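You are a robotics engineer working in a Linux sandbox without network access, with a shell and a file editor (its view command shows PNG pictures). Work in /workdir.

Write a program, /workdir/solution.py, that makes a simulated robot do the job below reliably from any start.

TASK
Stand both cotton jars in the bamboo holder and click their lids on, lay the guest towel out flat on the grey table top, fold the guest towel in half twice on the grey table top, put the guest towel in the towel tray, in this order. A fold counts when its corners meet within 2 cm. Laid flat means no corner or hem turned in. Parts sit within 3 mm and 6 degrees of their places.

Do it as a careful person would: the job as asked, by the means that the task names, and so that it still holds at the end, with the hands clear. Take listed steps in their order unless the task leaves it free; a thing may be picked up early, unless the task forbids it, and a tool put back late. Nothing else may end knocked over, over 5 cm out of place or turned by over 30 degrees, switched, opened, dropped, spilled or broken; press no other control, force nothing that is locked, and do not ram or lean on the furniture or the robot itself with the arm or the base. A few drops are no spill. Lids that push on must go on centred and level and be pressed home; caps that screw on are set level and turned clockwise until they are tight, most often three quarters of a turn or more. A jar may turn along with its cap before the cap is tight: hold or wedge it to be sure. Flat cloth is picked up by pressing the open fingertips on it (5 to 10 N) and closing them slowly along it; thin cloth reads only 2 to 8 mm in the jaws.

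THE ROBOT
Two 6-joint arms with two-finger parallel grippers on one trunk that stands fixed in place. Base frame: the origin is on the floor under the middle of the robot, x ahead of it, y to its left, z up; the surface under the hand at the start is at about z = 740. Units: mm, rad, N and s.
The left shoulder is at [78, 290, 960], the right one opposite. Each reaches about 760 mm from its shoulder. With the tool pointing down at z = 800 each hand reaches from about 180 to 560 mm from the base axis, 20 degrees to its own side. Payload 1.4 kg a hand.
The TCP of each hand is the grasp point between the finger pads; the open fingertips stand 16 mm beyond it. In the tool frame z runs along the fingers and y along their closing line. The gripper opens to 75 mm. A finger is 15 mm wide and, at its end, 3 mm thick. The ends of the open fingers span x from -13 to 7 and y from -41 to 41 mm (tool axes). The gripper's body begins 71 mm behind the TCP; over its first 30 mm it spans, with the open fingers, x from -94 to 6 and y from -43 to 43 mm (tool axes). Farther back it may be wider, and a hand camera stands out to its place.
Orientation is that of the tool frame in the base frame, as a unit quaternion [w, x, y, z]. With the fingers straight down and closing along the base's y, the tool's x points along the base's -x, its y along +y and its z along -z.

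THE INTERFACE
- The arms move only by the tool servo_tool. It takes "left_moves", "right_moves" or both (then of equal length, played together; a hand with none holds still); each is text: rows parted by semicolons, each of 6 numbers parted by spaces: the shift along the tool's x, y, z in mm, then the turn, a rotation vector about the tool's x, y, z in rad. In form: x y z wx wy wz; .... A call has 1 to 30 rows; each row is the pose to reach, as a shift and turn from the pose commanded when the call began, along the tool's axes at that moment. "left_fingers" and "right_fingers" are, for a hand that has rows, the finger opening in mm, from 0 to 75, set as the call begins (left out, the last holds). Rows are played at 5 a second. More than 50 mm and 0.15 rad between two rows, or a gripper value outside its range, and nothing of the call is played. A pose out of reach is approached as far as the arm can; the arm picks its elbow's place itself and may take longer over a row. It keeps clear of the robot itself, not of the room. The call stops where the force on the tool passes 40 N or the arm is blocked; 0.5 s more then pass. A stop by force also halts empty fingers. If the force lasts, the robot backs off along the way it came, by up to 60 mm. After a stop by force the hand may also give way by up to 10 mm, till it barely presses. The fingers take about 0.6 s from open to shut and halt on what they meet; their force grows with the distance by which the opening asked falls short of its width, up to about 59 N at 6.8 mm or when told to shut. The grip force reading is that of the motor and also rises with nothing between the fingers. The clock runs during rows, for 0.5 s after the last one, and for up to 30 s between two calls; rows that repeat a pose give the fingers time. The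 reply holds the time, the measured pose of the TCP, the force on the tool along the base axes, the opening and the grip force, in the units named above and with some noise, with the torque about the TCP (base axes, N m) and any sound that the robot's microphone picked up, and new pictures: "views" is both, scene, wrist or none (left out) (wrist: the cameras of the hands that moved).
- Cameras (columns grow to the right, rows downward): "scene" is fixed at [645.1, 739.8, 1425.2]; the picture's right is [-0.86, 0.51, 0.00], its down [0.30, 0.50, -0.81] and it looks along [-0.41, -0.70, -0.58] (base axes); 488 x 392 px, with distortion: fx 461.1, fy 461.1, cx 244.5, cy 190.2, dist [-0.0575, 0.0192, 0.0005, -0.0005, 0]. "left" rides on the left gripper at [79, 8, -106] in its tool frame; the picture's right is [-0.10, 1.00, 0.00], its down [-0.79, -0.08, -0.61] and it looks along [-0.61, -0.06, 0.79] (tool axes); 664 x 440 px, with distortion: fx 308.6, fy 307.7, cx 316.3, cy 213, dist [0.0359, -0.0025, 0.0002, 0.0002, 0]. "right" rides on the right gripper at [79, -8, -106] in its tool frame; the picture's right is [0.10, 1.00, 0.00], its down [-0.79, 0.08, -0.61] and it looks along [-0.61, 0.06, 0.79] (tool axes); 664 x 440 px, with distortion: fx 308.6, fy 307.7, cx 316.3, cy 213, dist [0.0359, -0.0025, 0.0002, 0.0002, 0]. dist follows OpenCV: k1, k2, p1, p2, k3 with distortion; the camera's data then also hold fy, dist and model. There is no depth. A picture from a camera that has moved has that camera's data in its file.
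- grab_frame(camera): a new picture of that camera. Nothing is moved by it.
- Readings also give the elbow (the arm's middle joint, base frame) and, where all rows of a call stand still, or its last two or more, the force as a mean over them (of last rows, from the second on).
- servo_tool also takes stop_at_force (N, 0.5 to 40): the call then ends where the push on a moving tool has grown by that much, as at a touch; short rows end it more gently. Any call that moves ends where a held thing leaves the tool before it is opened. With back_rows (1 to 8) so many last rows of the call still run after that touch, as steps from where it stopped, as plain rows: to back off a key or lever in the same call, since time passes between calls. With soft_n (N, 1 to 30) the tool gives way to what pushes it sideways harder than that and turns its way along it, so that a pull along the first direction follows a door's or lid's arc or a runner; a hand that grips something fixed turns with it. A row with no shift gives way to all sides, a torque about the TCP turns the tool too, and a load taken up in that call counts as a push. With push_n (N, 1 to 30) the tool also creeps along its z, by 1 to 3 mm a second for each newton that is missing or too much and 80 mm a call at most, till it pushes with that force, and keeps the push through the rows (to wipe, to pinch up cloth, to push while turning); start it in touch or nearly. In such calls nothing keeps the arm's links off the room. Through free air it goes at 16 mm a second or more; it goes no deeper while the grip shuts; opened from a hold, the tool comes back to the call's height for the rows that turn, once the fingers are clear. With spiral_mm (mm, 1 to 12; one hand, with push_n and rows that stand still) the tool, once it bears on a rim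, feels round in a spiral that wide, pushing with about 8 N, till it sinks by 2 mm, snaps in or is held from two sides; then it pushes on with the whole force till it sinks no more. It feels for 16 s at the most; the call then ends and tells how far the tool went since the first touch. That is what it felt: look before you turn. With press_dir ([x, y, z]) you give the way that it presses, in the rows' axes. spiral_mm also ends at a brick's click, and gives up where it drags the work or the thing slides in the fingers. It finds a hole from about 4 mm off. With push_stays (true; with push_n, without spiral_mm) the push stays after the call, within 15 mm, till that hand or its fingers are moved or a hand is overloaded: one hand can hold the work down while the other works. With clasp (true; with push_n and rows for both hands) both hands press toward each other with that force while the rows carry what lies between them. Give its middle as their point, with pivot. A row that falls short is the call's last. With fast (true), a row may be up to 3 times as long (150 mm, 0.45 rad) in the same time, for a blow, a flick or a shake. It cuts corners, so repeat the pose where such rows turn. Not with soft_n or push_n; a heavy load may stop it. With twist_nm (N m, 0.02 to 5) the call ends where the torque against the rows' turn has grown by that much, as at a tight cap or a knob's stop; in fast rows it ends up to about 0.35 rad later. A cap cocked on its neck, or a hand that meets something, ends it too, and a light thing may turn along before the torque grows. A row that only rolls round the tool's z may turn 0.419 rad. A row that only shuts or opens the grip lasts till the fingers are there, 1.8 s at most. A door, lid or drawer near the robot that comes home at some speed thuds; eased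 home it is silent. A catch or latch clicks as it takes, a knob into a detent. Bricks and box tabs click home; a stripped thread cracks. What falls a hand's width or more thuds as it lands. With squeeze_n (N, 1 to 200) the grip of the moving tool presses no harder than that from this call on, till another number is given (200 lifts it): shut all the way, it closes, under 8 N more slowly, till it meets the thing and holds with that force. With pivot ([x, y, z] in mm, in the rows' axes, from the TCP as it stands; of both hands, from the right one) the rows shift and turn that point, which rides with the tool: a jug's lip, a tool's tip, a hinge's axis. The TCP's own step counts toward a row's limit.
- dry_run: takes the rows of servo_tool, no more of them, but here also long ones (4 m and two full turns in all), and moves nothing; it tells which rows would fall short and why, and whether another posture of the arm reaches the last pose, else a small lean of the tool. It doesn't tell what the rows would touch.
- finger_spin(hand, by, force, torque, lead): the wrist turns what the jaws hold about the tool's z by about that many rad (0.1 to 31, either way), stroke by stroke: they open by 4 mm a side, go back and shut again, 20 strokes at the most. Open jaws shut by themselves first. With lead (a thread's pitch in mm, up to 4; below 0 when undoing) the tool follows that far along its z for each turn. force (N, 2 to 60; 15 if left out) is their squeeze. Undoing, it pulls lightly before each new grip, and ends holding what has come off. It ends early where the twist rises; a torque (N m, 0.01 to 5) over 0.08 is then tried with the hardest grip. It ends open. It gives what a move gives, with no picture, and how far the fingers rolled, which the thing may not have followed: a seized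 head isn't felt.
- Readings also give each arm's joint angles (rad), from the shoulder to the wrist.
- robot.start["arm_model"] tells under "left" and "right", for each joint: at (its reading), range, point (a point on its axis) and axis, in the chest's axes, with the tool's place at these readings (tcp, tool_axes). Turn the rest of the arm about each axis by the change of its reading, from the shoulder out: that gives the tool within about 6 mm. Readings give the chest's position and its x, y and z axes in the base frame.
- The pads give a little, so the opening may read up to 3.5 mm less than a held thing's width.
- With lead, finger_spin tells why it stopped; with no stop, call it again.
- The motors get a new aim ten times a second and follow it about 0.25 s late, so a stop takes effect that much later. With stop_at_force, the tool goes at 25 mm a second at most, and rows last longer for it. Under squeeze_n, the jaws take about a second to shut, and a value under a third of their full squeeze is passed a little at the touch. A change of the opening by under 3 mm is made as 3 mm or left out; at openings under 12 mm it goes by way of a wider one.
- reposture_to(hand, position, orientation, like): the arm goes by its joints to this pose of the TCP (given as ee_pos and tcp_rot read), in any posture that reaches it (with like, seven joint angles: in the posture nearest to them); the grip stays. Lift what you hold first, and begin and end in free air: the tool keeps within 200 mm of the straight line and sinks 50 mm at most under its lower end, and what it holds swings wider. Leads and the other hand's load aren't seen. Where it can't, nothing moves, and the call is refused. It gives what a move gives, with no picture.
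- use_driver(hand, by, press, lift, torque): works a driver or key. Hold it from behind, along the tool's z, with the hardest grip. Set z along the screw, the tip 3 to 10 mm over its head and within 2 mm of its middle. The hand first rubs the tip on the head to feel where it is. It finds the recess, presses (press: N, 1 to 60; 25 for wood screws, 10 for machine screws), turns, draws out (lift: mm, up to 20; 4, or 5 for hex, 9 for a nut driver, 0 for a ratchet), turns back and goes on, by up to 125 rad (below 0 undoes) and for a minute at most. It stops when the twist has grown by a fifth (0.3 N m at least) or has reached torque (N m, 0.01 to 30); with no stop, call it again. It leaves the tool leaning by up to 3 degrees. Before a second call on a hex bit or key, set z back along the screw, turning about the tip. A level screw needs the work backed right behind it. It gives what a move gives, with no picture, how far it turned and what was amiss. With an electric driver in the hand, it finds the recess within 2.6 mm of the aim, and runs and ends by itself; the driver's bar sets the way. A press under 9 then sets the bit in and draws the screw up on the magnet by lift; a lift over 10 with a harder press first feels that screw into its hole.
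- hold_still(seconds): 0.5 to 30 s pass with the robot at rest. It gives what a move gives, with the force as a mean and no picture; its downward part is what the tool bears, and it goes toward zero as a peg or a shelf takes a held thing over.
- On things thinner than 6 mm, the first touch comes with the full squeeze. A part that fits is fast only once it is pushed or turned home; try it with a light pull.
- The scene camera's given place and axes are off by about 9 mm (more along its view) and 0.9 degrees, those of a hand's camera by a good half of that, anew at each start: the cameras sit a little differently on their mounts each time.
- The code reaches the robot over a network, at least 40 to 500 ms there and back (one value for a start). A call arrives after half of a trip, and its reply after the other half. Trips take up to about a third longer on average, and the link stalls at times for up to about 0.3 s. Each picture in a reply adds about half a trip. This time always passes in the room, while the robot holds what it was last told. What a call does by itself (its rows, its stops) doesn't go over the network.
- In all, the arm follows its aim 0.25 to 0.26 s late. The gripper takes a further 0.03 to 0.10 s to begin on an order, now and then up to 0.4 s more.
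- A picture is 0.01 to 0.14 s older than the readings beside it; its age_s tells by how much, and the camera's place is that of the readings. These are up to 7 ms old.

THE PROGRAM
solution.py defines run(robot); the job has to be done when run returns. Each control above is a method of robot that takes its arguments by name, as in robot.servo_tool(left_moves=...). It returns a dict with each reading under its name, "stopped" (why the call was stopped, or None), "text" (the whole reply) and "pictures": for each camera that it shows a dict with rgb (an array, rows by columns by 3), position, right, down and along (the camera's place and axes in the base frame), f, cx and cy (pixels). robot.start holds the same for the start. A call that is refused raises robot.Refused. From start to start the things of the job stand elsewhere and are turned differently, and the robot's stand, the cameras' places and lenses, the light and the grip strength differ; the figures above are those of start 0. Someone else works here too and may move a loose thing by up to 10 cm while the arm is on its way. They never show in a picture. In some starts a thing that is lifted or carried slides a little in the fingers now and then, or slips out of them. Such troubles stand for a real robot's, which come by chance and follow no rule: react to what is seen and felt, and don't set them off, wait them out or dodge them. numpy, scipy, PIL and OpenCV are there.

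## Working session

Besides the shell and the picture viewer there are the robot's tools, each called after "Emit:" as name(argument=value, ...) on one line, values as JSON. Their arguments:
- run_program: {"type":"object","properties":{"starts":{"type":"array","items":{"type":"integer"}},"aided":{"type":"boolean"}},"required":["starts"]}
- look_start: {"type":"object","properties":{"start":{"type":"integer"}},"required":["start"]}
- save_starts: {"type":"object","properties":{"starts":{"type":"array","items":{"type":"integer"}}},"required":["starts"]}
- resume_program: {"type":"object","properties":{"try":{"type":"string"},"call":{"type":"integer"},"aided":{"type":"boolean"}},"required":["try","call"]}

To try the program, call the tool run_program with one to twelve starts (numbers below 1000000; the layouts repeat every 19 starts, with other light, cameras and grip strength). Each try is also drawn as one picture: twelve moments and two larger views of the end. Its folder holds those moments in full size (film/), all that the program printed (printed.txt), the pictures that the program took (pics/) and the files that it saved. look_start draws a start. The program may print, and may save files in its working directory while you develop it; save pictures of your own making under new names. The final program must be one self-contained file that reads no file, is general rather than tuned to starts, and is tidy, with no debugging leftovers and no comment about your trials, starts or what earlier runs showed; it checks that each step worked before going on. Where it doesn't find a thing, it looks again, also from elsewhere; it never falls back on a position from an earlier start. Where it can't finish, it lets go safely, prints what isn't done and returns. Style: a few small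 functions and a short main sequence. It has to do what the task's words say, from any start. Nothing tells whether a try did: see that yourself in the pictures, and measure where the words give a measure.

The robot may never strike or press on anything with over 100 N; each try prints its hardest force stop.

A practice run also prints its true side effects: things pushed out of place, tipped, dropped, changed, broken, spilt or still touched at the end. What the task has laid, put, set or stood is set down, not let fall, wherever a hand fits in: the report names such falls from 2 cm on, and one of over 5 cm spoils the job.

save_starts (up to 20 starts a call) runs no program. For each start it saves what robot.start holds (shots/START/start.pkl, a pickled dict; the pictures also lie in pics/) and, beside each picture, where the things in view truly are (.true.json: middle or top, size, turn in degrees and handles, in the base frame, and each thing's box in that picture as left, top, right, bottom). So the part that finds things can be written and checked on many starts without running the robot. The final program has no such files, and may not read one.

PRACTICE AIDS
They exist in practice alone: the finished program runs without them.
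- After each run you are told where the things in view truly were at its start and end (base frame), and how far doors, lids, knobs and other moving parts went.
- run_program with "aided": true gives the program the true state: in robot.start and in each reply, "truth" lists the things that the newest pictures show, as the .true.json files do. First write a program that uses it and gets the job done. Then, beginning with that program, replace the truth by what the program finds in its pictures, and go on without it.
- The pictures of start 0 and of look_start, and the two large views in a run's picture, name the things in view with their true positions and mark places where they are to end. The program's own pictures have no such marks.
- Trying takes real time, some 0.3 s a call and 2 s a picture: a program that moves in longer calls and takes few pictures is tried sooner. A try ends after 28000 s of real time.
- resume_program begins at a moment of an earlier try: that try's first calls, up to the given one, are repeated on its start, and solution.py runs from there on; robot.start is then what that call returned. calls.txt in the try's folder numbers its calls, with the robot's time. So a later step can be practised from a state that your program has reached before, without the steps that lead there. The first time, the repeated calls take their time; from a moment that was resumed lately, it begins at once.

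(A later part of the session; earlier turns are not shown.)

```bash
cd /workdir; sed -n 1,520p src/p6_towel.py
```

```text
# ---------------------------------------------------------------- seeing the towel

LONG, SHORT = 412.0, 290.0
Corner = namedtuple("Corner", "flaw place inward")


def line_through(points):
    """The middle and direction of some points, and how far they stray from that line."""
    middle = points.mean(0)
    _, spread, axes = np.linalg.svd(points - middle, full_matrices=False)
    return middle, axes[0] * np.sign(axes[0] @ (points[-1] - points[0])), spread[1] / np.sqrt(len(points))


def crossing(point, direction, other, other_direction):
    return point + direction * ((other - point) @ left_of(other_direction)) / (direction @ left_of(other_direction))


class Cloth:
    """The towel's outline, anticlockwise in steps of 2 mm, as some views show it at a height over the table."""

    def __init__(self, views, near, height=3):
        self.views, self.grid = views, Grid(near, 480, 2)
        votes = evidence(views, "teal", self.grid, TABLE + height)
        self.teal = cv2.morphologyEx((votes > 0).astype(np.uint8), cv2.MORPH_OPEN, np.ones((3, 3), np.uint8))
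        rims = [rim[::-1, 0] * self.grid.cell + self.grid.places[0, 0]
                for rim in cv2.findContours(self.teal, cv2.RETR_EXTERNAL, cv2.CHAIN_APPROX_NONE)[0] if len(rim) > 40]
        if not rims:
            raise Failed("the towel is not to be seen")
        rim = max(rims, key=lambda rim: len(rim) - length(rim - near[:2]).min())
        rim = gaussian_filter1d(rim.astype(float), 1.2, axis=0, mode="wrap")
        run = np.r_[0, np.cumsum(length(np.roll(rim, -1, 0) - rim))]
        self.outline = np.stack([np.interp(np.arange(0, run[-1], 2), run[:-1], v, period=run[-1]) for v in rim.T], -1)
        self.middle = self.outline.mean(0)
        self.share = cv2.contourArea(self.outline.astype(np.float32)) / (LONG * SHORT)
        self.hidden = self.grid.read(cv2.dilate((votes == 0).astype(np.float32), np.ones((9, 9))), self.outline) > 0

    @cached_property
    def corners(self):
        """The places where the outline turns between two straight legs, those most like a towel's corner first."""
        outline = self.outline
        before, after = (unit(sign * (np.roll(outline, -18 * sign, 0) - outline)) for sign in (-1, 1))
        bend = np.arctan2((left_of(before) * after).sum(1), (before * after).sum(1))
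        corners = []
        for at in np.flatnonzero((bend == maximum_filter1d(bend, 25, mode="wrap")) & (bend > 0.7)):
            if np.take(self.hidden, at + np.arange(-10, 11), mode="wrap").any():
                continue
            legs = (at + np.array([np.arange(-30, -3), np.arange(4, 31)])) % len(outline)
            (one, coming, stray), (other, going, stray_too) = (line_through(outline[leg[~self.hidden[leg]]]) for leg in legs)
            angle = np.arctan2(left_of(coming) @ going, coming @ going)
            if 0.6 < angle < 2.7:
                place = crossing(one, coming, other, going)
                flaw = 3 * abs(angle - np.pi / 2) + stray + stray_too + 0.25 * length(outline - place).min()
                corners.append(Corner(flaw, place, unit(going - coming)))
        return sorted(corners, key=by_first)

    def corner_near(self, place, reach, flaw=np.inf):
        near = [corner for corner in self.corners if length(corner.place - place) < reach and corner.flaw < flaw]
        return min(near, key=lambda corner: length(corner.place - place), default=None)

    def corner_at(self, place, axes, stretch=(10, 45)):
        """Where two edges meet near a place, given the two ways into the cloth.

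        The second edge is taken at a stretch of it, by the distances from the corner; None if that is not seen.
        """
        facing = left_of(unit(np.roll(self.outline, -3, 0) - np.roll(self.outline, 3, 0))) @ axes.T
        for more, edge in itertools.product((45, 0, 0), (0, 1)):
            off, along = ((self.outline - place) @ axes[[edge, 1 - edge]].T).T
            first, last = stretch if edge else (10, 45)
            on = ~self.hidden & (facing[:, edge] > 0.7) & (abs(off) < 48) & (along > first) & (along < last + more)
            if on.sum() >= 3:
                place = place + np.median(off[on]) * axes[edge]
        return place if on.sum() >= 3 else None

    def box(self, away):
        """The corners of the tightest rectangle round the towel: far left, far right, near left, near right."""
        box = cv2.boxPoints(cv2.minAreaRect(self.outline.astype(np.float32))).astype(float)
        box = box[np.argsort(-box @ away)]
        return np.vstack([pair[np.argsort(-pair @ left_of(away))] for pair in (box[:2], box[2:])])

    @cached_property
    def creases(self):
        """How much darker each cell is than those round it, as along the edge of a layer that lies on another."""
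        total, weight = 0.0, 1e-6
        for view in self.views:
            light, seen = view.from_above(view.layers["light"], self.grid, TABLE + 8)
            total, weight = total + (1 - light / (cv2.GaussianBlur(light, (0, 0), 3) + 0.01)) * seen**4, weight + seen**4
        return total / weight

    def edge_shows(self, start, direction):
        """How plainly an edge, begun at a corner about along a direction, goes on over other cloth."""
        inner, best = cv2.erode(self.teal, np.ones((13, 13), np.uint8)), 0.0
        for angle in heading(direction) + np.linspace(-0.2, 0.2, 21):
            line = start + np.arange(40, 300, 2)[:, None] * toward(angle)
            line = line[self.grid.read(inner, line) > 0.5][:40]
            if len(line) > 20:
                best = max(best, np.median(self.grid.read(self.creases, line)))
        return best


def look_at(scene, places, distance):
    """Views of {arm: place}, at once where the arms leave each other room."""
    poses = {arm: scene.viewpoint(arm, at_height(place, TABLE), distance) for arm, place in places.items()}
    poses = {arm: pose for arm, pose in poses.items() if pose is not None}
    if len(poses) == 2 and apart(poses) > 10:
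        return scene.look(poses, room=90, fingers=75)
    views = []
    for arm, pose in poses.items():
        other = scene.rig.other(arm)
        if not holds(other):
            scene.park(other)
        if apart({arm: pose, other: None}) > 0:
            views += scene.look({arm: pose}, room=90, fingers=75)
    return views


def see_towel(scene, near, height=3):
    """Look at the towel with the free hands, from place to place, till all of its outline has been seen."""
    arms, tried = [arm for arm in scene.rig.arms if not holds(arm)], [near + 1000]
    aside = left_of(unit(near)) * 88 * (len(arms) - 1)
    views = look_at(scene, {arm: near + arm.side * aside for arm in arms}, 420)
    for _ in range(7):
        cloth = Cloth(views, near, height)
        hidden = cloth.outline[cloth.hidden]
        hidden = hidden[length(hidden[:, None] - tried).min(1, initial=99) > 70]
        if len(arms) == 1:
            hidden = hidden[length(hidden - scene.rig.other(arms[0]).place[:2]) > 230]
        if not len(hidden):
            break
        tried.append(hidden[(length(hidden[:, None] - hidden) < 120).sum(1).argmax()])
        place = tried[-1] + 20 * unit(tried[-1] - cloth.middle)
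        views += look_at(scene, {min(arms, key=lambda arm: arm.distance(place)): place}, 400)
    SHOW(views, cloth)
    return cloth


def find_towel(scene, near):
    """Look for the towel where it should be, then in the tray and all over the table."""
    for place in [near, scene.one("tray").place[:2], (420, 0), (380, 300), (380, -300), (600, 150), (600, -150)]:
        with suppress(Failed):
            cloth = see_towel(scene, np.array(place, float))
            if cloth.share > 0.1:
                return cloth
    raise Failed("the towel is not to be found")


# ---------------------------------------------------------------- gripping and carrying cloth

CLOTH_TILTS = np.radians([0, 6, 12, -8, 18, -16, 24, -24, 30, 36, 42, 47, 54, 60, 67, 75, 82, 90])
PINCH_INSET, PINCH_OPENING, CLOTH_SQUEEZE = 45.0, 60, 40
# A pinch of one layer reads less than this.
ONE_LAYER = 6.8
# To take so many layers by their edge: how far from it and how high they are pinned, the openings, the most roll,
# the force on the table (a fingertip that is pressed hard sticks, so long sweeps are light), and the edge's height.
BITES = {1: (20, 3.3, [38, 0], 0.1, 13, 3), 2: (22, 6.1, [40, 28, 17, 0], 0.4, 7, 11),
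         4: (35, 13, [56, 43, 31, 22, 0], 0.66, 8, 14)}
# A grip shuts in steps, each with its pose and opening. One on an edge has the hand's yaw and tilt, that edge's
# place and height, the way into the cloth, and the way and distance from the nearer corner.
Grip = namedtuple("Grip", "cost poses openings force yaw tilt edge height inward aside", defaults=[None] * 9)
NO_GRIP = Grip(np.inf)


def fingertips(pose):
    return carry(pose, [-4.6 * np.tanh(10 * pose[2, 0]), 0, 16])


def tips_at(place, rotation):
    return frame(place - fingertips(frame(rotation=rotation)), rotation)


def holds(arm):
    return 1.2 < arm.opening < 25


def apart(poses):
    """How much room there is to spare between the two arms at {arm: pose, or None as it stands}."""
    one, other = (arm.body(pose) for arm, pose in poses.items())
    return length(one[:, None] - other).min() - 138


def possible(scene, arm, pose, opening=10, slack=0.06, room=9):
    """Whether a pose is in reach and has room; the fingertips may be on the table or in the tray."""
    tray = scene.one("tray")
    within = outside("tray", carry(inverse(tray.pose), fingertips(pose))) < -8 - opening / 2
    return arm.slack(pose) > slack and scene.room(arm, shifted(pose, 12 * UP), opening, [tray] * int(within)) > room


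def carrying(scene, arm, place, grip=None):
    """The most upright pose with the shut fingertips at a place; an edge that they hold is kept level if it can be."""
    bearing = arm.bearing(place)
    spin = 0 if grip is None else grip.yaw - bearing

    def cost(lean):
        slant = 0 if grip is None else abs(np.sin(lean[0]) * np.cos(spin - lean[1]) - np.sin(grip.tilt))
        return abs(lean[0]) + abs(lean[1]) / 6 + 2 * slant

    leans = sorted(itertools.product(CLOTH_TILTS, (0, 0.5, -0.5, 1, -1, 1.5, -1.5)), key=cost)
    poses = (tips_at(place, aimed(bearing + swerve, tilt, spin - swerve)) for tilt, swerve in leans)
    return next((pose for pose in poses if possible(scene, arm, pose)), None)


def leaned(scene, arm, pose, back, angles, opening=10):
    """A pose turned about its fingertips, so that they point against a direction, by the first angle that is possible."""
    poses = (tips_at(fingertips(pose), turn(at_height(angle * left_of(back), 0)) @ pose[:3, :3]) for angle in angles)
    return next((pose for pose in poses if possible(scene, arm, pose, opening)), None)


def slant(grip, pose):
    """How far from level the edge is that a grip has taken, with the hand at a pose."""
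    return np.inf if pose is None else abs(np.arcsin(pose[2, 0]) + grip.tilt)


def plan_pinch(scene, arm, place, height=1):
    """The easiest way to pinch up the top layer at a place."""
    best = NO_GRIP
    for swerve in sorted(np.radians(np.arange(-75, 76, 15)), key=abs):
        if abs(swerve) >= best.cost:
            break
        poses = (tips_at(at_height(place, TABLE + height), aimed(arm.bearing(place) + swerve, tilt)) for tilt in CLOTH_TILTS)
        pose = next((pose for pose in poses if possible(scene, arm, pose, PINCH_OPENING)), None)
        if pose is not None:
            cost = abs(swerve) + 2 * np.arccos(-pose[2, 2]) ** 2
            best = min(best, Grip(cost, [pose, pose], [PINCH_OPENING, 0], 9), key=by_first)
    return best


def plan_bite(scene, arm, corner, aside, inward, layers):
    """The ways to take cloth by its edge, beside a corner, most upright first.

    The inner finger pins the cloth, and the hand rolls so that the outer one sweeps along the table and under it.
    """
    (bite, rise, openings, most, force, height), edge = BITES[layers], corner + aside
    pin = at_height(edge + bite * inward, TABLE - 1.5 + rise)
    widths = np.maximum(openings, 2.7 * layers)
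    rolls = np.arcsin(np.minimum(rise / widths, most))
    sides = sorted((left_of(inward), -left_of(inward)), key=lambda side: -side @ toward(arm.bearing(edge)))
    for tilt, side in itertools.product(CLOTH_TILTS[:12], sides):
        poses = (tips_at(pin - width / 2 * at_height(np.cos(roll) * inward, np.sin(roll)),
                         turn(at_height(-roll * left_of(inward), 0)) @ aimed(heading(side), tilt))
                 for width, roll in zip(widths, rolls))
        grip = Grip(abs(tilt), list(poses), openings, force, heading(side), tilt, edge, height, inward, aside)
        if fits(scene, arm, grip):
            yield grip


def fits(scene, arm, grip, **margins):
    return all(possible(scene, arm, grip.poses[step], max(10, grip.openings[step]), **margins) for step in (0, -1))


def aim_again(view, grip):
    """A grip on an edge, moved to where a close view shows that edge and its corner; None if they aren't there."""
    corner, inset = grip.edge - grip.aside, length(grip.aside)
    seen = Cloth([view], grip.edge, grip.height).corner_at(corner, np.array([unit(grip.aside), grip.inward]),
                                                           (inset - 8, inset + 8))
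    DBG("aim", view.arm.name, seen is not None and np.array([unit(grip.aside), grip.inward]) @ (seen - corner), "corner", corner)
    if seen is None:
        return None
    return grip._replace(poses=[shifted(pose, at_height(seen - corner, 0)) for pose in grip.poses])


def touch_down(scene, poses, force, heights=(25, 12, 6, 2)):
    """Lower the fingertips to {arm: pose} and press; tell how much higher than that they come to rest."""
    scene.rig.move({arm: [shifted(pose, z * UP) for z in heights] for arm, pose in poses.items()}, 22, touching=True)
    scene.rig.move({arm: [arm.pressing(shifted(arm.pose, -2 * UP), force)] for arm in poses}, step=6, touching=True)
    return {arm: UP * (fingertips(arm.pose) - fingertips(pose)) for arm, pose in poses.items()}


def grasp(scene, grips):
    """Press the open fingertips down at {arm: grip}, shut them and lift a little; tell whether all hold cloth."""
    rig, first, overs = scene.rig, next(iter(grips.values())), {}
    for arm, grip in grips.items():
        poses = [raised(backed(grip.poses[0], back), grip.poses[0][2, 3] + 100) for back in (45, 90, 0)]
        overs[arm] = next((pose for pose in poses if possible(scene, arm, pose, grip.openings[0])), poses[-1])
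    scene.go(overs, room=80, fingers=first.openings[0])
    if first.edge is not None:
        grips = {view.arm: aim_again(view, grips[view.arm]) for view in rig.views(*grips)}
        if not all(grip and fits(scene, arm, grip, slack=-0.1, room=2) for arm, grip in grips.items()):
            DBG("no fit", [g is None for g in grips.values()])
            return False
    rest = touch_down(scene, {arm: grip.poses[0] for arm, grip in grips.items()}, first.force if first.edge is None else 9)
    if first.edge is not None and max(high[2] for high in rest.values()) > 16:
        DBG("too high", rest.values())
        lift_off(scene, *grips)
        return False
    for step, opening in list(enumerate(first.openings))[1:]:
        ways = {arm: [arm.pressing(shifted(grip.poses[step], rest[arm]), grip.force)] for arm, grip in grips.items()}
        if rig.move(ways, 10 if len(first.openings) == 2 else 7, rest=0 if opening else 4, fingers=opening, squeeze_n=CLOTH_SQUEEZE, touching=True):
            DBG("JAM", step, str(rig.reply["stopped"])[:70])
            rig.move(ways, rest=4, fingers=opening, touching=True)
    rig.move({arm: [shifted(grip.poses[-1], 25 * UP)] for arm, grip in grips.items()}, step=12)
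    DBG("lifted", *["%s tilt %.0f rest %.0f op %.1f" % (a.name, np.degrees(np.arccos(-g.poses[0][2, 2])), rest[a][2], a.opening) for a, g in grips.items()], TRUE(*grips))
    return all(holds(arm) for arm in grips)


def smooth_out(scene, arm, pose, openings, onward=np.zeros(2)):
    """Undo a pinch: press down at a pose and open step by step, so that the fingertips spread the ridge again."""
    pose = shifted(pose, touch_down(scene, {arm: pose}, 9, (6, 0))[arm])
    for opening in openings:
        scene.rig.move({arm: [arm.pressing(shifted(pose, at_height(onward * (opening - 16), 0)), 9)]},
                       step=7, rest=1, fingers=opening, touching=True)
    lift_off(scene, arm)


def pinch(scene, grips, most):
    """Pinch up cloth: harder if a hand comes up empty; lightly and crosswise if it reads more than it should."""
    grasp(scene, grips)
    for arm, grip in grips.items():
        if arm.opening > most:
            smooth_out(scene, arm, shifted(grip.poses[0], 5 * UP), (30, PINCH_OPENING))
            turned = tips_at(fingertips(grip.poses[0]) + 3 * UP, grip.poses[0][:3, :3] @ about_z(np.pi / 2 * arm.side))
            pose = turned if possible(scene, arm, turned, 45) else grip.poses[0]
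            grasp(scene, {arm: Grip(0, [pose, pose], [45, 0], 5)})
        if not holds(arm):
            grasp(scene, {arm: grip._replace(force=15)})
    return all(holds(arm) for arm in grips)


def bring(scene, ways, grips=None, step=30, **options):
    """Move the fingertips, with what they hold, in straight lines through {arm: [place, ...]}."""
    ways, poses = {arm: np.vstack([fingertips(arm.aim), way]) for arm, way in ways.items()}, {}
    pieces = int(max(length(np.diff(way, axis=0)).max() for way in ways.values()) / 110) + 1
    for arm, way in ways.items():
        poses[arm] = [arm.aim]
        for place in np.linspace(way[:-1], way[1:], pieces + 1)[1:].swapaxes(0, 1).reshape(-1, 3):
            pose = carrying(scene, arm, place, grips and grips[arm])
            poses[arm].append(poses[arm][-1] if pose is None else pose)
            if pose is None: DBG("no pose", arm.name, place)
    if scene.rig.move({arm: way[1:] for arm, way in poses.items()}, step, **options):
        DBG("STOPPED", NEWS())
        scene.go({arm: way[-1] for arm, way in poses.items()}, step=step)


def lift_off(scene, *arms):
    scene.rig.move({arm: [shifted(arm.pose, 30 * UP), shifted(arm.pose, 75 * UP)] for arm in arms}, step=15)
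    DBG("released", TRUE())


def release(scene, *arms, opening=30):
    scene.rig.stay(arms, 3, fingers=opening)
    lift_off(scene, *arms)


def pat(scene, poses):
    """Press down with the shut fingertips at {arm: pose}, where a grip has left the cloth curled up."""
    scene.go({arm: shifted(pose, 50 * UP) for arm, pose in poses.items()}, fingers=0, rest=1)
    touch_down(scene, poses, 10, (30, 18, 9, 3, 0))
    scene.rig.stay(poses, 2, touching=True)
    lift_off(scene, *poses)


# ---------------------------------------------------------------- laying the towel out

Station = namedtuple("Station", "middle away")
GRIP_INSET = 13.0
# The hands' way when they lay the hanging towel down: how far from the station's middle, and how high.
LAY = np.array([(-215, 312), (-185, 278), (-70, 226), (20, 156), (90, 60), (124, 10)])


def station_points(station, across, deep):
    """A place by its distances to the left of the station's middle and away from the robot."""
    return station.middle + np.multiply.outer(across, left_of(station.away)) + np.multiply.outer(deep, station.away)


def laying_way(station, arm, span):
    places = np.maximum(station_points(station, arm.side * span / 2, LAY[:, 0]), [200, -np.inf])
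    return np.c_[places, TABLE + LAY[:, 1]]


def plan_hem(scene, ends, goals, away):
    """Grips for both hands near the ends of a hem, by which it can be brought to {arm: places}, facing a way."""
    along, grips = unit(ends[1] - ends[0]), {}
    for arm, end in zip(scene.rig.arms, ends):
        for grip in itertools.islice(plan_bite(scene, arm, end, arm.side * GRIP_INSET * along, left_of(along), 1), 4):
            grips[arm] = grip._replace(yaw=grip.yaw + heading(away) - heading(grip.inward))
            if all(carrying(scene, arm, place, grips[arm]) is not None for place in goals[arm]):
                break
        else:
            return None
    return grips


def clearance(station, points):
    """How far some points keep from the towel, as it lies flat at a station."""
    off = points[:, :2] - station.middle
    return np.maximum(abs(off @ left_of(station.away)) - LONG / 2, abs(off @ station.away) - SHORT / 2).min(-1)


def find_station(scene, holder_yields=False):
    """Where on the table the towel can lie flat, with every step of the work in reach."""
    footprints = [footprint(scene.one(kind)) for kind in ("tray", "holder")]
    if holder_yields:
        scene = copy.copy(scene)
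        scene.things = scene.all("table", "tray")
    middles, options = Grid((400, -100), 400, 15).places.reshape(-1, 1, 2), []
    corners = np.array([1, -1, 1, -1]) * LONG / 2, np.array([1, 1, -1, -1]) * SHORT / 2
    feet = np.array([arm.foot[:2] for arm in scene.rig.arms * 2])
    for yaw in np.radians(np.arange(-60, 41, 10)):
        stations = Station(middles, toward(yaw))
        held = station_points(stations, *corners)
        tray, holder = (clearance(stations, points) for points in footprints)
        free = [scene.inside_table(held).min(1) - 5, tray - 42, 22 + holder / 7 if holder_yields else holder - 25]
        near = [np.maximum(held[..., 0] - 245, -held[..., 1] - 520).min(1), (640 - length(held - feet).max(1)) / 4]
        cost = np.log(np.exp(-np.clip(free + near, -200, 200) / 15).sum(0))
        least = np.min(free[:3 - holder_yields], 0)
        options += [(cost[k], Station(middles[k, 0].astype(float), toward(yaw)))
                    for k in np.argsort(cost + 99 * (least < -6))[:12] if least[k] >= -6]
    for cost, station in sorted(options, key=by_first):
        flat = station_points(station, *corners)
        ways = {arm: laying_way(station, arm, LONG - 2 * GRIP_INSET)[[0, -1]] for arm in scene.rig.arms}
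        if (all(plan_hem(scene, flat[2:] + off * station.away, ways, station.away) for off in (-10, 20))
                and plan_folds(scene, flat)):
            DBG("station", -15 * cost, station.middle, np.degrees(heading(station.away)))
            return station
    raise Failed("there is no room on the table to lay the towel out")


def pinch_first(scene, choices, height=1, most=ONE_LAYER):
    """Pinch the towel at the first of some {arm: place} that is in reach and gives a hold."""
    missed = []
    for choice in choices:
        if len(missed) == 3 or any(length(place - other) < 20 for place in choice.values() for other in missed):
            continue
        grips = {arm: plan_pinch(scene, arm, place, height) for arm, place in choice.items()}
        if max(grip.cost for grip in grips.values()) < np.inf:
            poses = {arm: grips[arm].poses[0] if arm in grips else None for arm in scene.rig.arms}
            scene.park(*[arm for arm in poses if arm not in grips and not holds(arm)])
            if apart(poses) < 0:
                continue
            if pinch(scene, grips, most) or len(grips) == 2:
                return all(holds(arm) for arm in grips)
            missed += choice.values()
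    return False


def spot_on(corner):
    return corner.place + PINCH_INSET * corner.inward


def trail(scene, station, arm):
    """Lift the towel by what one hand holds, and draw it out across the station."""
    end = station_points(station, arm.side * (LONG / 2 + 10), -40)
    starts = [station_points(station, -arm.side * across, -40) for across in range(280, -200, -20)]
    start = next(place for place in starts if scene.gap(at_height(place, TABLE)[None]) > 80
                 and carrying(scene, arm, at_height(place, TABLE + 490)) is not None)
    bring(scene, {arm: [at_height((arm.place[:2] + start) / 2, TABLE + 300), at_height(start, TABLE + 490)]}, rest=2)
    bring(scene, {arm: [at_height(end, TABLE + max(40, 490 - length(start - end)))]})
    DBG("trailed", arm.opening, TRUE(arm))


def span_of(arms):
    return length(fingertips(arms[0].pose) - fingertips(arms[1].pose))


def spread(scene, station):
    """Lift the towel by both hands, stretch it between them and lay it down; tell where they let go."""
    arms = scene.rig.arms
    span = max(span_of(arms) - 20, 220)
    bring(scene, {arm: laying_way(station, arm, span)[:1] for arm in arms})
    while span < 490 and span - span_of(arms) < 20 and all(holds(arm) for arm in arms):
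        span += 35
        bring(scene, {arm: laying_way(station, arm, span)[:1] for arm in arms}, step=12)
    span = span_of(arms)
    DBG("taut", span, [a.opening for a in arms], TRUE(*arms))
    bring(scene, {arm: laying_way(station, arm, span) for arm in arms})
    held = np.array([fingertips(arm.pose)[:2] for arm in arms])
    release(scene, *arms, opening=50)
    return held


def likely_corners(cloth, fresh):
    """Places to pinch, the likeliest to be a true corner first; a fresh heap is best taken where it sticks out."""
    def promise(corner):
        return corner.flaw if corner.flaw < 2.5 and not fresh else 15 - length(corner.place - cloth.middle) / 30

    return [spot_on(corner) for corner in sorted(cloth.corners, key=promise)] + [cloth.middle]


def spread_from_heap(scene, station, spots, **options):
    """Hang the towel by one corner, take what then trails last, which is a corner too, and spread it by both."""
    if not pinch_first(scene, [{arm: place} for place in spots
                               for arm in sorted(scene.rig.arms, key=lambda arm: arm.distance(place))], **options):
        return None
    one, two = sorted(scene.rig.arms, key=holds, reverse=True)
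    trail(scene, station, one)
    if not holds(one):
        return None
    cloth = see_towel(scene, station_points(station, two.side * 110, -40))
    corners = sorted(cloth.corners, key=lambda corner: corner.flaw - length(corner.place - one.place[:2]) / 12)
    return spread(scene, station) if pinch_first(scene, [{two: spot_on(corner)} for corner in corners]) else None


def spread_from_peak(scene, station, cloth, held):
    """The towel lies doubled along its diagonal: spread it by the upper free corner and that one's far neighbour."""
    choices = []
    for peak in cloth.corners:
        other = held[length(held - peak.place).argmax()]
        if peak.flaw < 5 and off_segment(peak.place, *held) > 110:
            leg = max((about_z(angle)[:2, :2] @ peak.inward for angle in (-np.pi / 4, np.pi / 4)),
                      key=lambda leg: leg @ (other - peak.place))
            corner = cloth.corner_near(other, 75)
            places = sorted([spot_on(peak), other if corner is None else spot_on(corner)],
                            key=lambda place: -place @ left_of(station.away))
            DBG("peak", peak.place, peak.flaw, "shows %.3f" % cloth.edge_shows(peak.place, leg))
            choices.append((peak.flaw - 200 * cloth.edge_shows(peak.place, leg), dict(zip(scene.rig.arms, places))))
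    return spread(scene, station) if pinch_first(scene, [choice for _, choice in sorted(choices, key=by_first)]) else None


def near_hem(cloth, station):
    """The ends of the towel's near side, if that is long and straight and the towel lies mostly open behind it."""
    box = cloth.box(station.away)
    along = unit(box[3] - box[2])
    course = unit(np.roll(cloth.outline, -3, 0) - np.roll(cloth.outline, 3, 0))
    side = cloth.outline[(course @ along > 0.85) & ((cloth.outline - box[2]) @ left_of(along) < 45)]
    if cloth.share < 0.55 or len(side) < 140 or np.ptp(side @ along) < 325:
        return None
    ends = side[[(side @ along).argmin(), (side @ along).argmax()]]
    corners = [cloth.corner_near(end, 15, 4) for end in ends]
    return np.array([end if corner is None else corner.place for end, corner in zip(ends, corners)])
```

```bash
cd /workdir; sed -n 520,979p src/p6_towel.py
```

```text
def spread_from_side(scene, station, ends, inward):
    """Pinch the top layer near both ends of a side, and spread the towel by these."""
    places = [end + 32 * (arm.side * unit(ends[1] - ends[0]) + inward) for arm, end in zip(scene.rig.arms, ends)]
    return spread(scene, station) if pinch_first(scene, [dict(zip(scene.rig.arms, places))]) else None


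def spread_from_hem(scene, station, ends):
    """Take the near hem by its ends, let the towel hang out and lay it down again; tell whether it was gripped."""
    span = length(ends[1] - ends[0]) - 2 * GRIP_INSET
    ways = {arm: laying_way(station, arm, span) for arm in scene.rig.arms}
    grips = plan_hem(scene, ends, {arm: way[[0, -1]] for arm, way in ways.items()}, station.away)
    if grips is None or not (grasp(scene, grips) or any(holds(arm) for arm in grips)):
        return spread_from_side(scene, station, ends, left_of(unit(ends[1] - ends[0]))) is not None
    if all(holds(arm) for arm in grips):
        bring(scene, {arm: way[:1] for arm, way in ways.items()}, grips, rest=2)
        DBG("hanging", HANG(), TRUE(*ways))
        bring(scene, ways, grips)
        release(scene, *ways)
    return True


def flat_corners(cloth, station):
    """The towel's four corners, if it lies flat with its long sides across."""
    corners = [cloth.corner_near(place, 30, 4.5) for place in cloth.box(station.away)]
    if any(corner is None for corner in corners):
        return None
    places = np.array([corner.place for corner in corners])
    sides = length(places[[0, 2, 0, 1]] - places[[1, 3, 2, 3]])
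    DBG("sides", sides, "share %.2f" % cloth.share, places.round().tolist())
    return places if cloth.share > 0.94 and (abs(sides - [LONG, LONG, SHORT, SHORT]) < [20, 20, 14, 14]).all() else None


def hands_off(scene):
    """Set down whatever cloth the hands still hold, and take them off it."""
    arms = [arm for arm in scene.rig.arms if holds(arm)]
    if arms:
        bring(scene, {arm: [at_height(fingertips(arm.pose), TABLE + 30)] for arm in arms})
    arms = [arm for arm in scene.rig.arms if arm.opening < 25]
    if arms:
        release(scene, *arms, opening=50)


def lay_flat(scene, station, near, open_corner=None):
    """Spread the towel till it lies flat where it can be folded, and tell its corners."""
    held, hem_tries = None, 0
    if open_corner is not None:
        spots = [open_corner.place + inset * open_corner.axes.sum(0) for inset in (38, 55)]
        held, near = spread_from_heap(scene, station, spots, height=12, most=11), station.middle
    for count in range(ROUNDS):
        hands_off(scene)
        cloth = find_towel(scene, near); LIMIT()
        corners, ends, strip = flat_corners(cloth, station), near_hem(cloth, station), neat(cloth, station.away, STRIP)
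        DBG("ROUND", count, "share %.2f" % cloth.share, "hem", ends is not None and ends.round().tolist())
        if corners is not None and plan_folds(scene, corners):
            return corners
        if ends is not None and hem_tries < 6:
            held, hem_tries = None, hem_tries + (1 if spread_from_hem(scene, station, ends) else 3)
        elif strip is not None and count % 3 == 0:
            spread_from_side(scene, station, strip[:2], unit(strip[2] - strip[0]))
            held = None
        elif held is not None and length(held[0] - held[1]) > 365:
            spread_from_peak(scene, station, cloth, held)
            held = None
        else:
            held, hem_tries = spread_from_heap(scene, station, likely_corners(cloth, count == 0)), 0
        near = station.middle
    raise Failed("the towel would not lie flat")


# ---------------------------------------------------------------- folding the towel and putting it away

ROUNDS = 40
WING = 0.92
# A fold: how far from its corner the end is held, how high it is lifted, how far that draws the other end
# nearer, and the way down to that end in two stages, each after a look: how far short of it, and how high.
Fold = namedtuple("Fold", "inset top draw stages")
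FIRST = Fold(GRIP_INSET, 165, 100, [[(115, 140), (60, 95), (32, 60)], [(10, 30), (0, 14)]])
SECOND = Fold(45, 230, 140, [[(192, 190), (132, 140)], [(77, 85)], [(34, 50), (-4, 24)]])
STRIP, PACKET = (428, 150), (212, 152)
# The inner layer of the second fold comes out longer, so the first fold lays it this far toward the end that stays.
INNER_SHIFT = 14
# The folded towel is drawn by its closed end. Its tail, which stays on the ground, has its middle so far from that
# end, and stops so far short of the tray's middle. The hand's stances: how far ahead of that, how high, how it leans.
TAIL, TAIL_STOP = 187, 65
RISE = [(128, 60, 0.66), (90, 112, 0.5)]
SINK = [(122, 66, 0.66), (138, 28, 0.66)]
Move = namedtuple("Move", "cost arm grip goal")
# The corner where the four layers lie free, and the ways from there along the hems and along the open end.
OpenCorner = namedtuple("OpenCorner", "place axes")


def corner_again(view, place, axes, height):
    """Where a corner is now, as one view shows it near where it should be; None if it isn't there."""
    seen = Cloth([view], place, height).corner_at(place, np.array(axes))
    DBG("again", view.arm.name, place, seen is not None and np.array(axes) @ (seen - place))
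    return seen


def plan_folds(scene, corners):
    """The grips for the first fold; None if that or any later step is out of reach."""
    away = left_of(unit(corners[3] - corners[2]))
    goals = {arm: [at_height(end - arm.side * GRIP_INSET * left_of(away) + deep * away, TABLE + height)
                   for deep, height in ((0, FIRST.top), (SHORT - FIRST.draw, 14))]
             for arm, end in zip(scene.rig.arms, corners[2:])}
    grips = plan_hem(scene, corners[2:], goals, away)
    return grips if grips and plan_second_fold(scene, corners[2:] + (SHORT - FIRST.draw) * away) else None


def fold_once(scene, corners):
    """Lift the near hem, which draws the far one nearer, and lay it on that; tell whether it got there."""
    arms, grips = scene.rig.arms, plan_folds(scene, corners)
    if not grasp(scene, grips):
        return False
    bring(scene, {arm: [at_height(grip.edge, TABLE + FIRST.top)] for arm, grip in grips.items()}, grips, step=18)
    far = corners[:2] + FIRST.draw * unit(corners[2:] - corners[:2])
    for stage in FIRST.stages:
        DBG("stage", TRUE(*arms))
        along = unit(far[1] - far[0])
        far = [corner_again(view, place, (view.arm.side * along, -left_of(along)), 3)
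               for view, place in zip(scene.rig.views(*arms), far)]
        if any(place is None for place in far):
            return False
        along = unit(far[1] - far[0])
        goals = [end + (arm.side * FIRST.inset - INNER_SHIFT) * along - in_jaws(arm) * left_of(along)
                 for arm, end in zip(arms, far)]
        bring(scene, {arm: [at_height(goal - short * left_of(along), TABLE + height) for short, height in stage]
                      for arm, goal in zip(arms, goals)}, grips, step=15)
    DBG("over", TRUE(*arms))
    brought = all(holds(arm) for arm in arms)
    curls = {arm: tips_at(at_height(goal + (in_jaws(arm) - 12) * left_of(along), TABLE + 6), arm.aim[:3, :3])
             for arm, goal in zip(arms, goals)}
    release(scene, *arms)
    if brought:
        pat(scene, curls)
    return brought


def in_jaws(arm):
    """How much of a hem lies beyond the fingertips; it is more when they hold it doubled."""
    return 11 if arm.opening < 3 else 28


def plan_second_fold(scene, ends):
    """The easiest way to lay a strip's right end on its left one, given the ends of its hems."""
    along, plans = unit(ends[0] - ends[1]), []
    across, goal = left_of(along), ends[0] - SECOND.draw * along
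    for arm in scene.rig.arms if spine_bites(scene, OpenCorner(goal, np.array([-along, across]))) else ():
        for grip in itertools.islice(plan_bite(scene, arm, ends[1], SECOND.inset * across, along, 2), 5):
            top, end = (carrying(scene, arm, at_height(place + grip.aside, TABLE + height), grip)
                        for place, height in ((ends[1] + 40 * along, SECOND.top), (goal + 6 * along, 24)))
            if top is None or end is None:
                break
            plans.append(Move(np.arccos(-end[2, 2]) + 2 * slant(grip, end), arm, grip, goal))
    return min(plans, key=by_first, default=None)


def fold_again(scene, ends):
    """Lay the right end of the folded towel on its left one; tell whether it got there."""
    plan = plan_second_fold(scene, ends)
    if plan is None:
        DBG("no second fold")
        return False
    rig, (_, arm, grip, goal) = scene.rig, plan
    scene.park(rig.other(arm))
    if not grasp(scene, {arm: grip}):
        return False
    bring(scene, {arm: [at_height(grip.edge + ahead * grip.inward, TABLE + height)
                        for ahead, height in ((25, 100), (40, SECOND.top))]}, {arm: grip}, step=18)
    for stage in SECOND.stages:
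        DBG("stage", arm.opening, TRUE(arm))
        seen = corner_again(rig.views(arm)[0], goal, (-grip.inward, unit(grip.aside)), 11)
        goal = goal if seen is None else seen
        bring(scene, {arm: [at_height(goal + WING * grip.aside - short * grip.inward, TABLE + height)
                            for short, height in stage]}, {arm: grip}, step=15)
    DBG("over", arm.opening, TRUE(arm), 'lean %.0f' % np.degrees(np.arccos(-arm.pose[2, 2])))
    brought = holds(arm)
    rig.stay([arm], 3, fingers=28)
    rig.move({arm: [shifted(arm.aim, at_height(0.4 * up * grip.inward, up)) for up in (15, 35, 70)]}, step=10)
    return brought


def neat(cloth, away, size):
    """The corners of the rectangle round the folded towel, if it fills that and has about a size."""
    box = cloth.box(away)
    sides = np.sort(length(box[0] - box[1:3]))[::-1]
    fill = cloth.share * LONG * SHORT / sides.prod()
    DBG("box", box.round().tolist(), sides, "fill %.2f" % fill, REL(away))
    return box if fill > 0.82 and (abs(sides - size) < [24, 19]).all() else None


def view_down_on(scene, place):
    """A close view from as nearly straight above a place as a hand gets."""
    poses = ((arm, swerve, scene.viewpoint(arm, place, 255, swerve))
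             for arm, swerve in itertools.product(scene.rig.arms, np.radians(np.arange(-105, 106, 15))))
    steepness = [(unit(carry(pose, arm.mount[:3, 3]) - place)[2], arm, swerve) for arm, swerve, pose in poses if pose is not None]
    if not steepness:
        raise Failed("the towel is out of sight")
    _, arm, swerve = max(steepness, key=by_first)
    return scene.view_of(arm, place, 255, swerve)[0]


def corners_apart(scene, corner, height):
    """How far apart the layers' corners lie: the tip of the smooth top layer, and what shows of those under it."""
    view = view_down_on(scene, at_height(corner.place + 25 * corner.axes.sum(0), TABLE + 12))
    grid = Grid((30, 30), 55, 1)
    own, grid.places = grid.places, (corner.place + grid.places @ corner.axes).astype(np.float32)
    light, teal = (view.from_above(image, grid, TABLE + height)[0] for image in (view.layers["light"], view.coloured("teal")))
    teal = cv2.morphologyEx((teal > 0.5).astype(np.uint8), cv2.MORPH_OPEN, np.ones((3, 3), np.uint8))
    slope = np.hypot(*np.gradient(cv2.GaussianBlur(np.log(light + 0.02), (0, 0), 1)))
    smooth = cv2.morphologyEx(teal * (slope < 0.03), cv2.MORPH_OPEN, cv2.getStructuringElement(cv2.MORPH_ELLIPSE, (5, 5)))
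    patches = cv2.connectedComponents(smooth, connectivity=4)[1]
    inner = patches[(smooth > 0) & (abs(own - 60) < 15).all(-1)]
    if not len(inner):
        return np.inf
    top, whole = own[patches == np.bincount(inner).argmax()], own[teal > 0]
    tips = np.vstack([top[top.sum(1).argmin()] - 2.5, whole[(whole @ [[2, 1, 1], [1, 1, 2]]).argmin(0)]])
    SEEN_CORNER(view, corner, height, tips); DBG("APART", length(tips[:, None] - tips).max())
    return length(tips[:, None] - tips).max()


def open_corner(box, toward_it):
    """That corner of the rectangle round the folded towel which lies most in a direction."""
    at = (box @ toward_it).argmax()
    return OpenCorner(box[at], unit(box[np.argsort(-length(box - box[at]))[1:3]] - box[at]))


def fold_twice(scene, station, corners):
    """Fold the flat towel twice, looking at each fold; tell its open corner, if there is one, and whether it is neat."""
    away, left = station.away, left_of(station.away)
    if not fold_once(scene, corners):
        return None, False
    DBG("FOLD1")
    strip = neat(see_towel(scene, corners[2:].mean(0) + 115 * away, 8), away, STRIP)
    if strip is None or any(corners_apart(scene, open_corner(strip, away + side), 10) > 19.5 for side in (-left, left)):
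        return None, False
    if not fold_again(scene, strip[:2]):
        return None, False
    DBG("FOLD2")
    return check_packet(scene, see_towel(scene, strip.mean(0), 12), left, 18)


def check_packet(scene, cloth, outward, height):
    """The open corner of the twice folded towel, whose open end faces a way, and whether all its corners meet there.

    The inner layers always show a little beyond the top one; if they seem not to, that has not been made out.
    """
    corner = open_corner(cloth.box(outward), outward - left_of(outward))
    DBG('CORNER', corner.place.round(1).tolist(), corner.axes.round(3).tolist())
    other = OpenCorner(corner.place + PACKET[1] * corner.axes[1], corner.axes * [[1], [-1]])
    return corner, (neat(cloth, outward, PACKET) is not None and 4 < corners_apart(scene, corner, height) < 17
                    and corners_apart(scene, other, height) < 30)


def towing(scene, arm, grip, tail, way, stance):
    """The hand's pose when it draws the folded towel a way, with the towel's tail at a place; None if out of reach."""
    ahead, height, lean = stance
    turned = grip._replace(yaw=grip.yaw + way - heading(-grip.inward))
    pose = carrying(scene, arm, at_height(tail + ahead * toward(way), TABLE + height), turned)
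    return pose if pose is None else leaned(scene, arm, pose, toward(way), np.linspace(lean, 0, 4))


def into_tray(scene, arm, grip):
    """The hand's poses that draw the folded towel straight over the tray's rim, as it trails, and lay it down."""
    tray, lead = scene.one("tray"), RISE[-1][0]
    tail, way = grip.edge + TAIL * grip.inward, heading(-grip.inward)
    lengthwise = tray.pose[:2, 1] * np.sign(tray.pose[:2, 1] @ (tray.place[:2] - tail))
    steps = [(tail, way, stance) for stance in RISE]
    for hand in np.linspace(tail + lead * toward(way), tray.place[:2] + (lead - TAIL_STOP) * lengthwise, 9)[1:]:
        way = heading(hand - tail)
        tail = hand - lead * toward(way)
        steps.append((tail, way, RISE[-1]))
    poses = [towing(scene, arm, grip, *step) for step in steps + [(tail, way, stance) for stance in SINK]]
    return None if any(pose is None for pose in poses) else poses


def spine_bites(scene, corner):
    """The hand on the tray's side, with each of its best grips on the closed end of the folded towel."""
    arm, (along, across) = min(scene.rig.arms, key=lambda arm: arm.distance(scene.one("tray").place)), corner.axes
    grips = plan_bite(scene, arm, corner.place + PACKET[0] * along, PACKET[1] / 2 * across, -along, 4)
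    return [(arm, grip) for grip in itertools.islice(grips, 4)]


def plan_drag(scene, corner):
    """The hand and grip that take the folded towel by its closed end, and their way into the tray."""
    moves = (Move(grip.cost, arm, grip, into_tray(scene, arm, grip)) for arm, grip in spine_bites(scene, corner))
    return next((move for move in moves if move.goal), None)


def plan_berth(scene, corner):
    """A pose for the tray, end on to the folded towel and as nearly in line with it as can be."""
    tray, (along, across) = scene.one("tray"), corner.axes
    start = corner.place + [PACKET[0] - TAIL + RISE[-1][0], PACKET[1] / 2] @ corner.axes
    for bend, back, distance in itertools.product(sorted(np.arange(-6, 7) * 0.18, key=abs), (0, np.pi), (325, 365)):
        way = heading(along) + bend
        turning = (way - heading(tray.pose[:, 1])) % np.pi - back
        berth = frame(at_height(start + distance * toward(way), TABLE), about_z(turning) @ tray.pose[:3, :3])
        trial = scene.with_moved(tray, berth)
        if (all(scene.free_for(tray, between(tray.pose, berth, share)) for share in np.linspace(0.2, 1, 5))
                and plan_slide(scene, tray, berth) and plan_drag(trial, corner)):
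            DBG("berth", np.degrees(bend), distance, berth[:2, 3])
            return berth
    raise Failed("the tray can't be brought to the towel")


def slip_out(scene, arm, pose):
    """Let go of an edge at a pose: open with the lower finger kept still, and draw the fingers back."""
    pose = shifted(pose, 11 * pose[:3, 1] * np.sign(pose[2, 1]))
    scene.rig.move({arm: [pose]}, rest=2, fingers=32)
    scene.rig.move({arm: [backed(pose, 50), shifted(backed(pose, 70), 20 * UP)]}, step=10)


def draw_in(scene, corner):
    """Draw the folded towel into the tray; tell whether a hand got hold of it."""
    plan = plan_drag(scene, corner)
    if plan is None:
        DBG("no drag")
        return False
    _, arm, grip, way = plan
    scene.park(scene.rig.other(arm))
    if not (grasp(scene, {arm: grip}) or grasp(scene, {arm: grip})):
        return False
    DBG('leans', [int(np.degrees(np.arcsin(p[2, 1]))) for p in way], REL())
    scene.rig.move({arm: way[:-2]}, step=12)
    DBG("swung", arm.opening, REL())
    scene.rig.move({arm: way[-2:]}, step=10)
    DBG("down", arm.opening, REL())
    slip_out(scene, arm, way[-1])
    return True


def put_away(scene, corner):
    """Fetch the tray, draw the folded towel in and slide the tray back; tell the open corner and whether all is well.

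    The towel's layers would shear if it were swung round, so it is the tray that turns.
    """
    tray = scene.one("tray")
    scene.search(tray)
    stand = tray.pose
    slide_to(scene, tray, plan_berth(scene, corner), 20)
    open_end = -np.sign(tray.pose[:2, 1] @ corner.axes[0])
    drawn = draw_in(scene, corner)
    slide_to(scene, tray, stand, 28)
    if not drawn:
        return corner, False
    DBG("TRAY")
    cloth = see_towel(scene, tray.place[:2], 18)
    beyond = outside("tray", carry(inverse(tray.pose), np.insert(cloth.outline, 2, 0, -1))).max()
    corner, good = check_packet(scene, cloth, open_end * tray.pose[:2, 1], 24)
    DBG("beyond", beyond, "middle", carry(inverse(tray.pose), at_height(cloth.box(tray.pose[:2, 1]).mean(0), 0))[:2], "turn", np.degrees(np.arcsin(corner.axes[0] @ tray.pose[:2, 0])))
    return corner, good and beyond < 0


def do_towel(scene):
    """Flatten and fold the towel and put it in the tray, beginning anew wherever a step comes out wrong."""
    make_room(scene)
    heap = scene.one("towel")
    scene.things.remove(heap)
    near, corner = heap.place[:2], None
    for tries_left in reversed(range(8)):
        station = find_station(scene)
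        corner, good = fold_twice(scene, station, lay_flat(scene, station, near, corner))
        if corner is not None and (good or not tries_left or ALWAYS):
            corner, good = put_away(scene, corner)
        if good and ENOUGH():
            return
        near = station.middle
    raise Failed("the towel would not fold neatly")


# ---------------------------------------------------------------- making room

SHIFTS = [at_height(distance * toward(angle), 0) for distance in range(20, 201, 15) for angle in np.arange(18) * np.pi / 9]


def footprint(thing):
    steps = np.linspace(-0.5, 0.5, 9)
    return carry(thing.pose, np.array(list(itertools.product(steps, steps, [0]))) * (*KINDS[thing.kind].size, 0))


def handles(scene, thing, goal, arm, tilt):
    """The ways, with their openings, in which a hand brings the tray to a pose by its rim, or the holder by a jar."""
    course = [between(thing.pose, goal, share) @ inverse(thing.pose) for share in np.linspace(0, 1, 7)]
    if thing.kind == "tray":
        rims = carry(thing.pose, [(112, 0, 14), (-112, 0, 14), (0, 142, 14), (0, -142, 14)])
        poses = [tips_at(rim, aimed(heading(rim - thing.place) + spin, tilt)) for rim in rims for spin in (np.pi / 2, -np.pi / 2)]
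        return [([change @ pose for change in course], 30) for pose in poses]
    places = [place for place in pockets(scene)
              if length(carry(course[-1], place) - place) > 0.9 * length(goal[:3, 3] - thing.place)]
    return [([hand_on(JARS[0], carry(change, place), arm.bearing(place) + swerve, tilt) for change in course], 68)
            for swerve in (0, 0.4, -0.4, 0.8, -0.8) for place in places]


def plan_slide(scene, thing, goal):
    """The most upright way to slide the tray or the holder toward a pose: the hand, its poses and its opening."""
    for tilt, arm in itertools.product(TILTS, sorted(scene.rig.arms, key=lambda arm: arm.distance(thing.place))):
        for way, opening in handles(scene, thing, goal, arm, tilt):
            held = [one for one in scene.things if outside(one.kind, carry(inverse(one.pose), way[0][:3, 3])) < 12]
            poses = [backed(end, back) for end in (way[0], way[-1]) for back in (0, 45, 90)] + way[1:-1]
            if all(arm.slack(pose) > 0.1 and scene.room(arm, pose, opening, held if k < 3 else scene.things) > 8
                   for k, pose in enumerate(poses)):
                return arm, way, opening
    return None


def slide(scene, thing, goal):
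    """Slide the tray or the holder along the table toward a pose, and measure it; tell whether a hand got at it."""
    rig, plan = scene.rig, plan_slide(scene, thing, goal)
    if plan is None:
        return False
    arm, way, opening = plan
    DBG("slide", thing.kind, twist_of(inverse(thing.pose) @ goal)[[0, 1, 5]] * [1, 1, 57.3], arm.name, np.degrees(np.arccos(-way[0][2, 2])))
    scene.park(rig.other(arm))
    scene.go({arm: backed(way[0], 90)}, room=40, fingers=opening)
    if not rig.move({arm: [backed(way[0], back) for back in (45, 20, 8, 3, 0)]}, 12):
        rig.stay([arm], 6, fingers=0, squeeze_n=SQUEEZE)
        rig.move({arm: way[1:]}, step=6, rest=1)
        scene.moved(thing, upright(arm.pose @ inverse(way[0]) @ thing.pose, TABLE))
        rig.stay([arm], 4, fingers=opening)
    rig.move({arm: [backed(arm.pose, 45), backed(arm.pose, 90)]}, 20)
    scene.search(thing)
    DBG("slid", twist_of(inverse(goal) @ thing.pose)[[0, 1, 5]] * [1, 1, 57.3], NEWS())
    return True


def slide_to(scene, thing, goal, tolerance):
    """Slide a thing till no part of it is farther than a tolerance from where a pose has it; tell whether it is so."""
    for tries_left in reversed(range(5)):
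        if length(footprint(Thing(thing.kind, goal)) - footprint(thing)).max() < tolerance:
            return True
        if not (tries_left and slide(scene, thing, goal)):
            return False


def slide_clear(scene, thing, clear):
    """Slide a thing the shortest free way, till a measure of its footprint's room is met."""
    own = [thing] + scene.all(*LOOSE)
    for _ in range(3):
        points = footprint(thing)
        if clear(points) > -15:
            return
        room, margin = min(15, scene.gap(points, own)), min(130, scene.inside_table(points).min())
        if not any(slide(scene, thing, shifted(thing.pose, shift)) for shift in SHIFTS if clear(points + shift) > 0
                   and scene.inside_table(points + shift).min() >= margin and scene.gap(points + shift, own) >= room):
            return


def make_room(scene):
    """Draw the tray out from under the robot's platform, and the holder off the place where the towel is to lie."""
    slide_clear(scene, scene.one("tray"), lambda points: scene.stand_gap(points + 88 * UP) - 10)
    station = find_station(scene, holder_yields=True)
    slide_clear(scene, scene.one("holder"), lambda points: clearance(station, points) - 42)


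def put_back(scene, thing, home):
    """See that the tray or the holder stands where it belongs, and slide it back if not."""
    scene.search(thing)
    if not slide_to(scene, thing, home, 28):
        raise Failed("the %s would not slide" % thing.kind)
```

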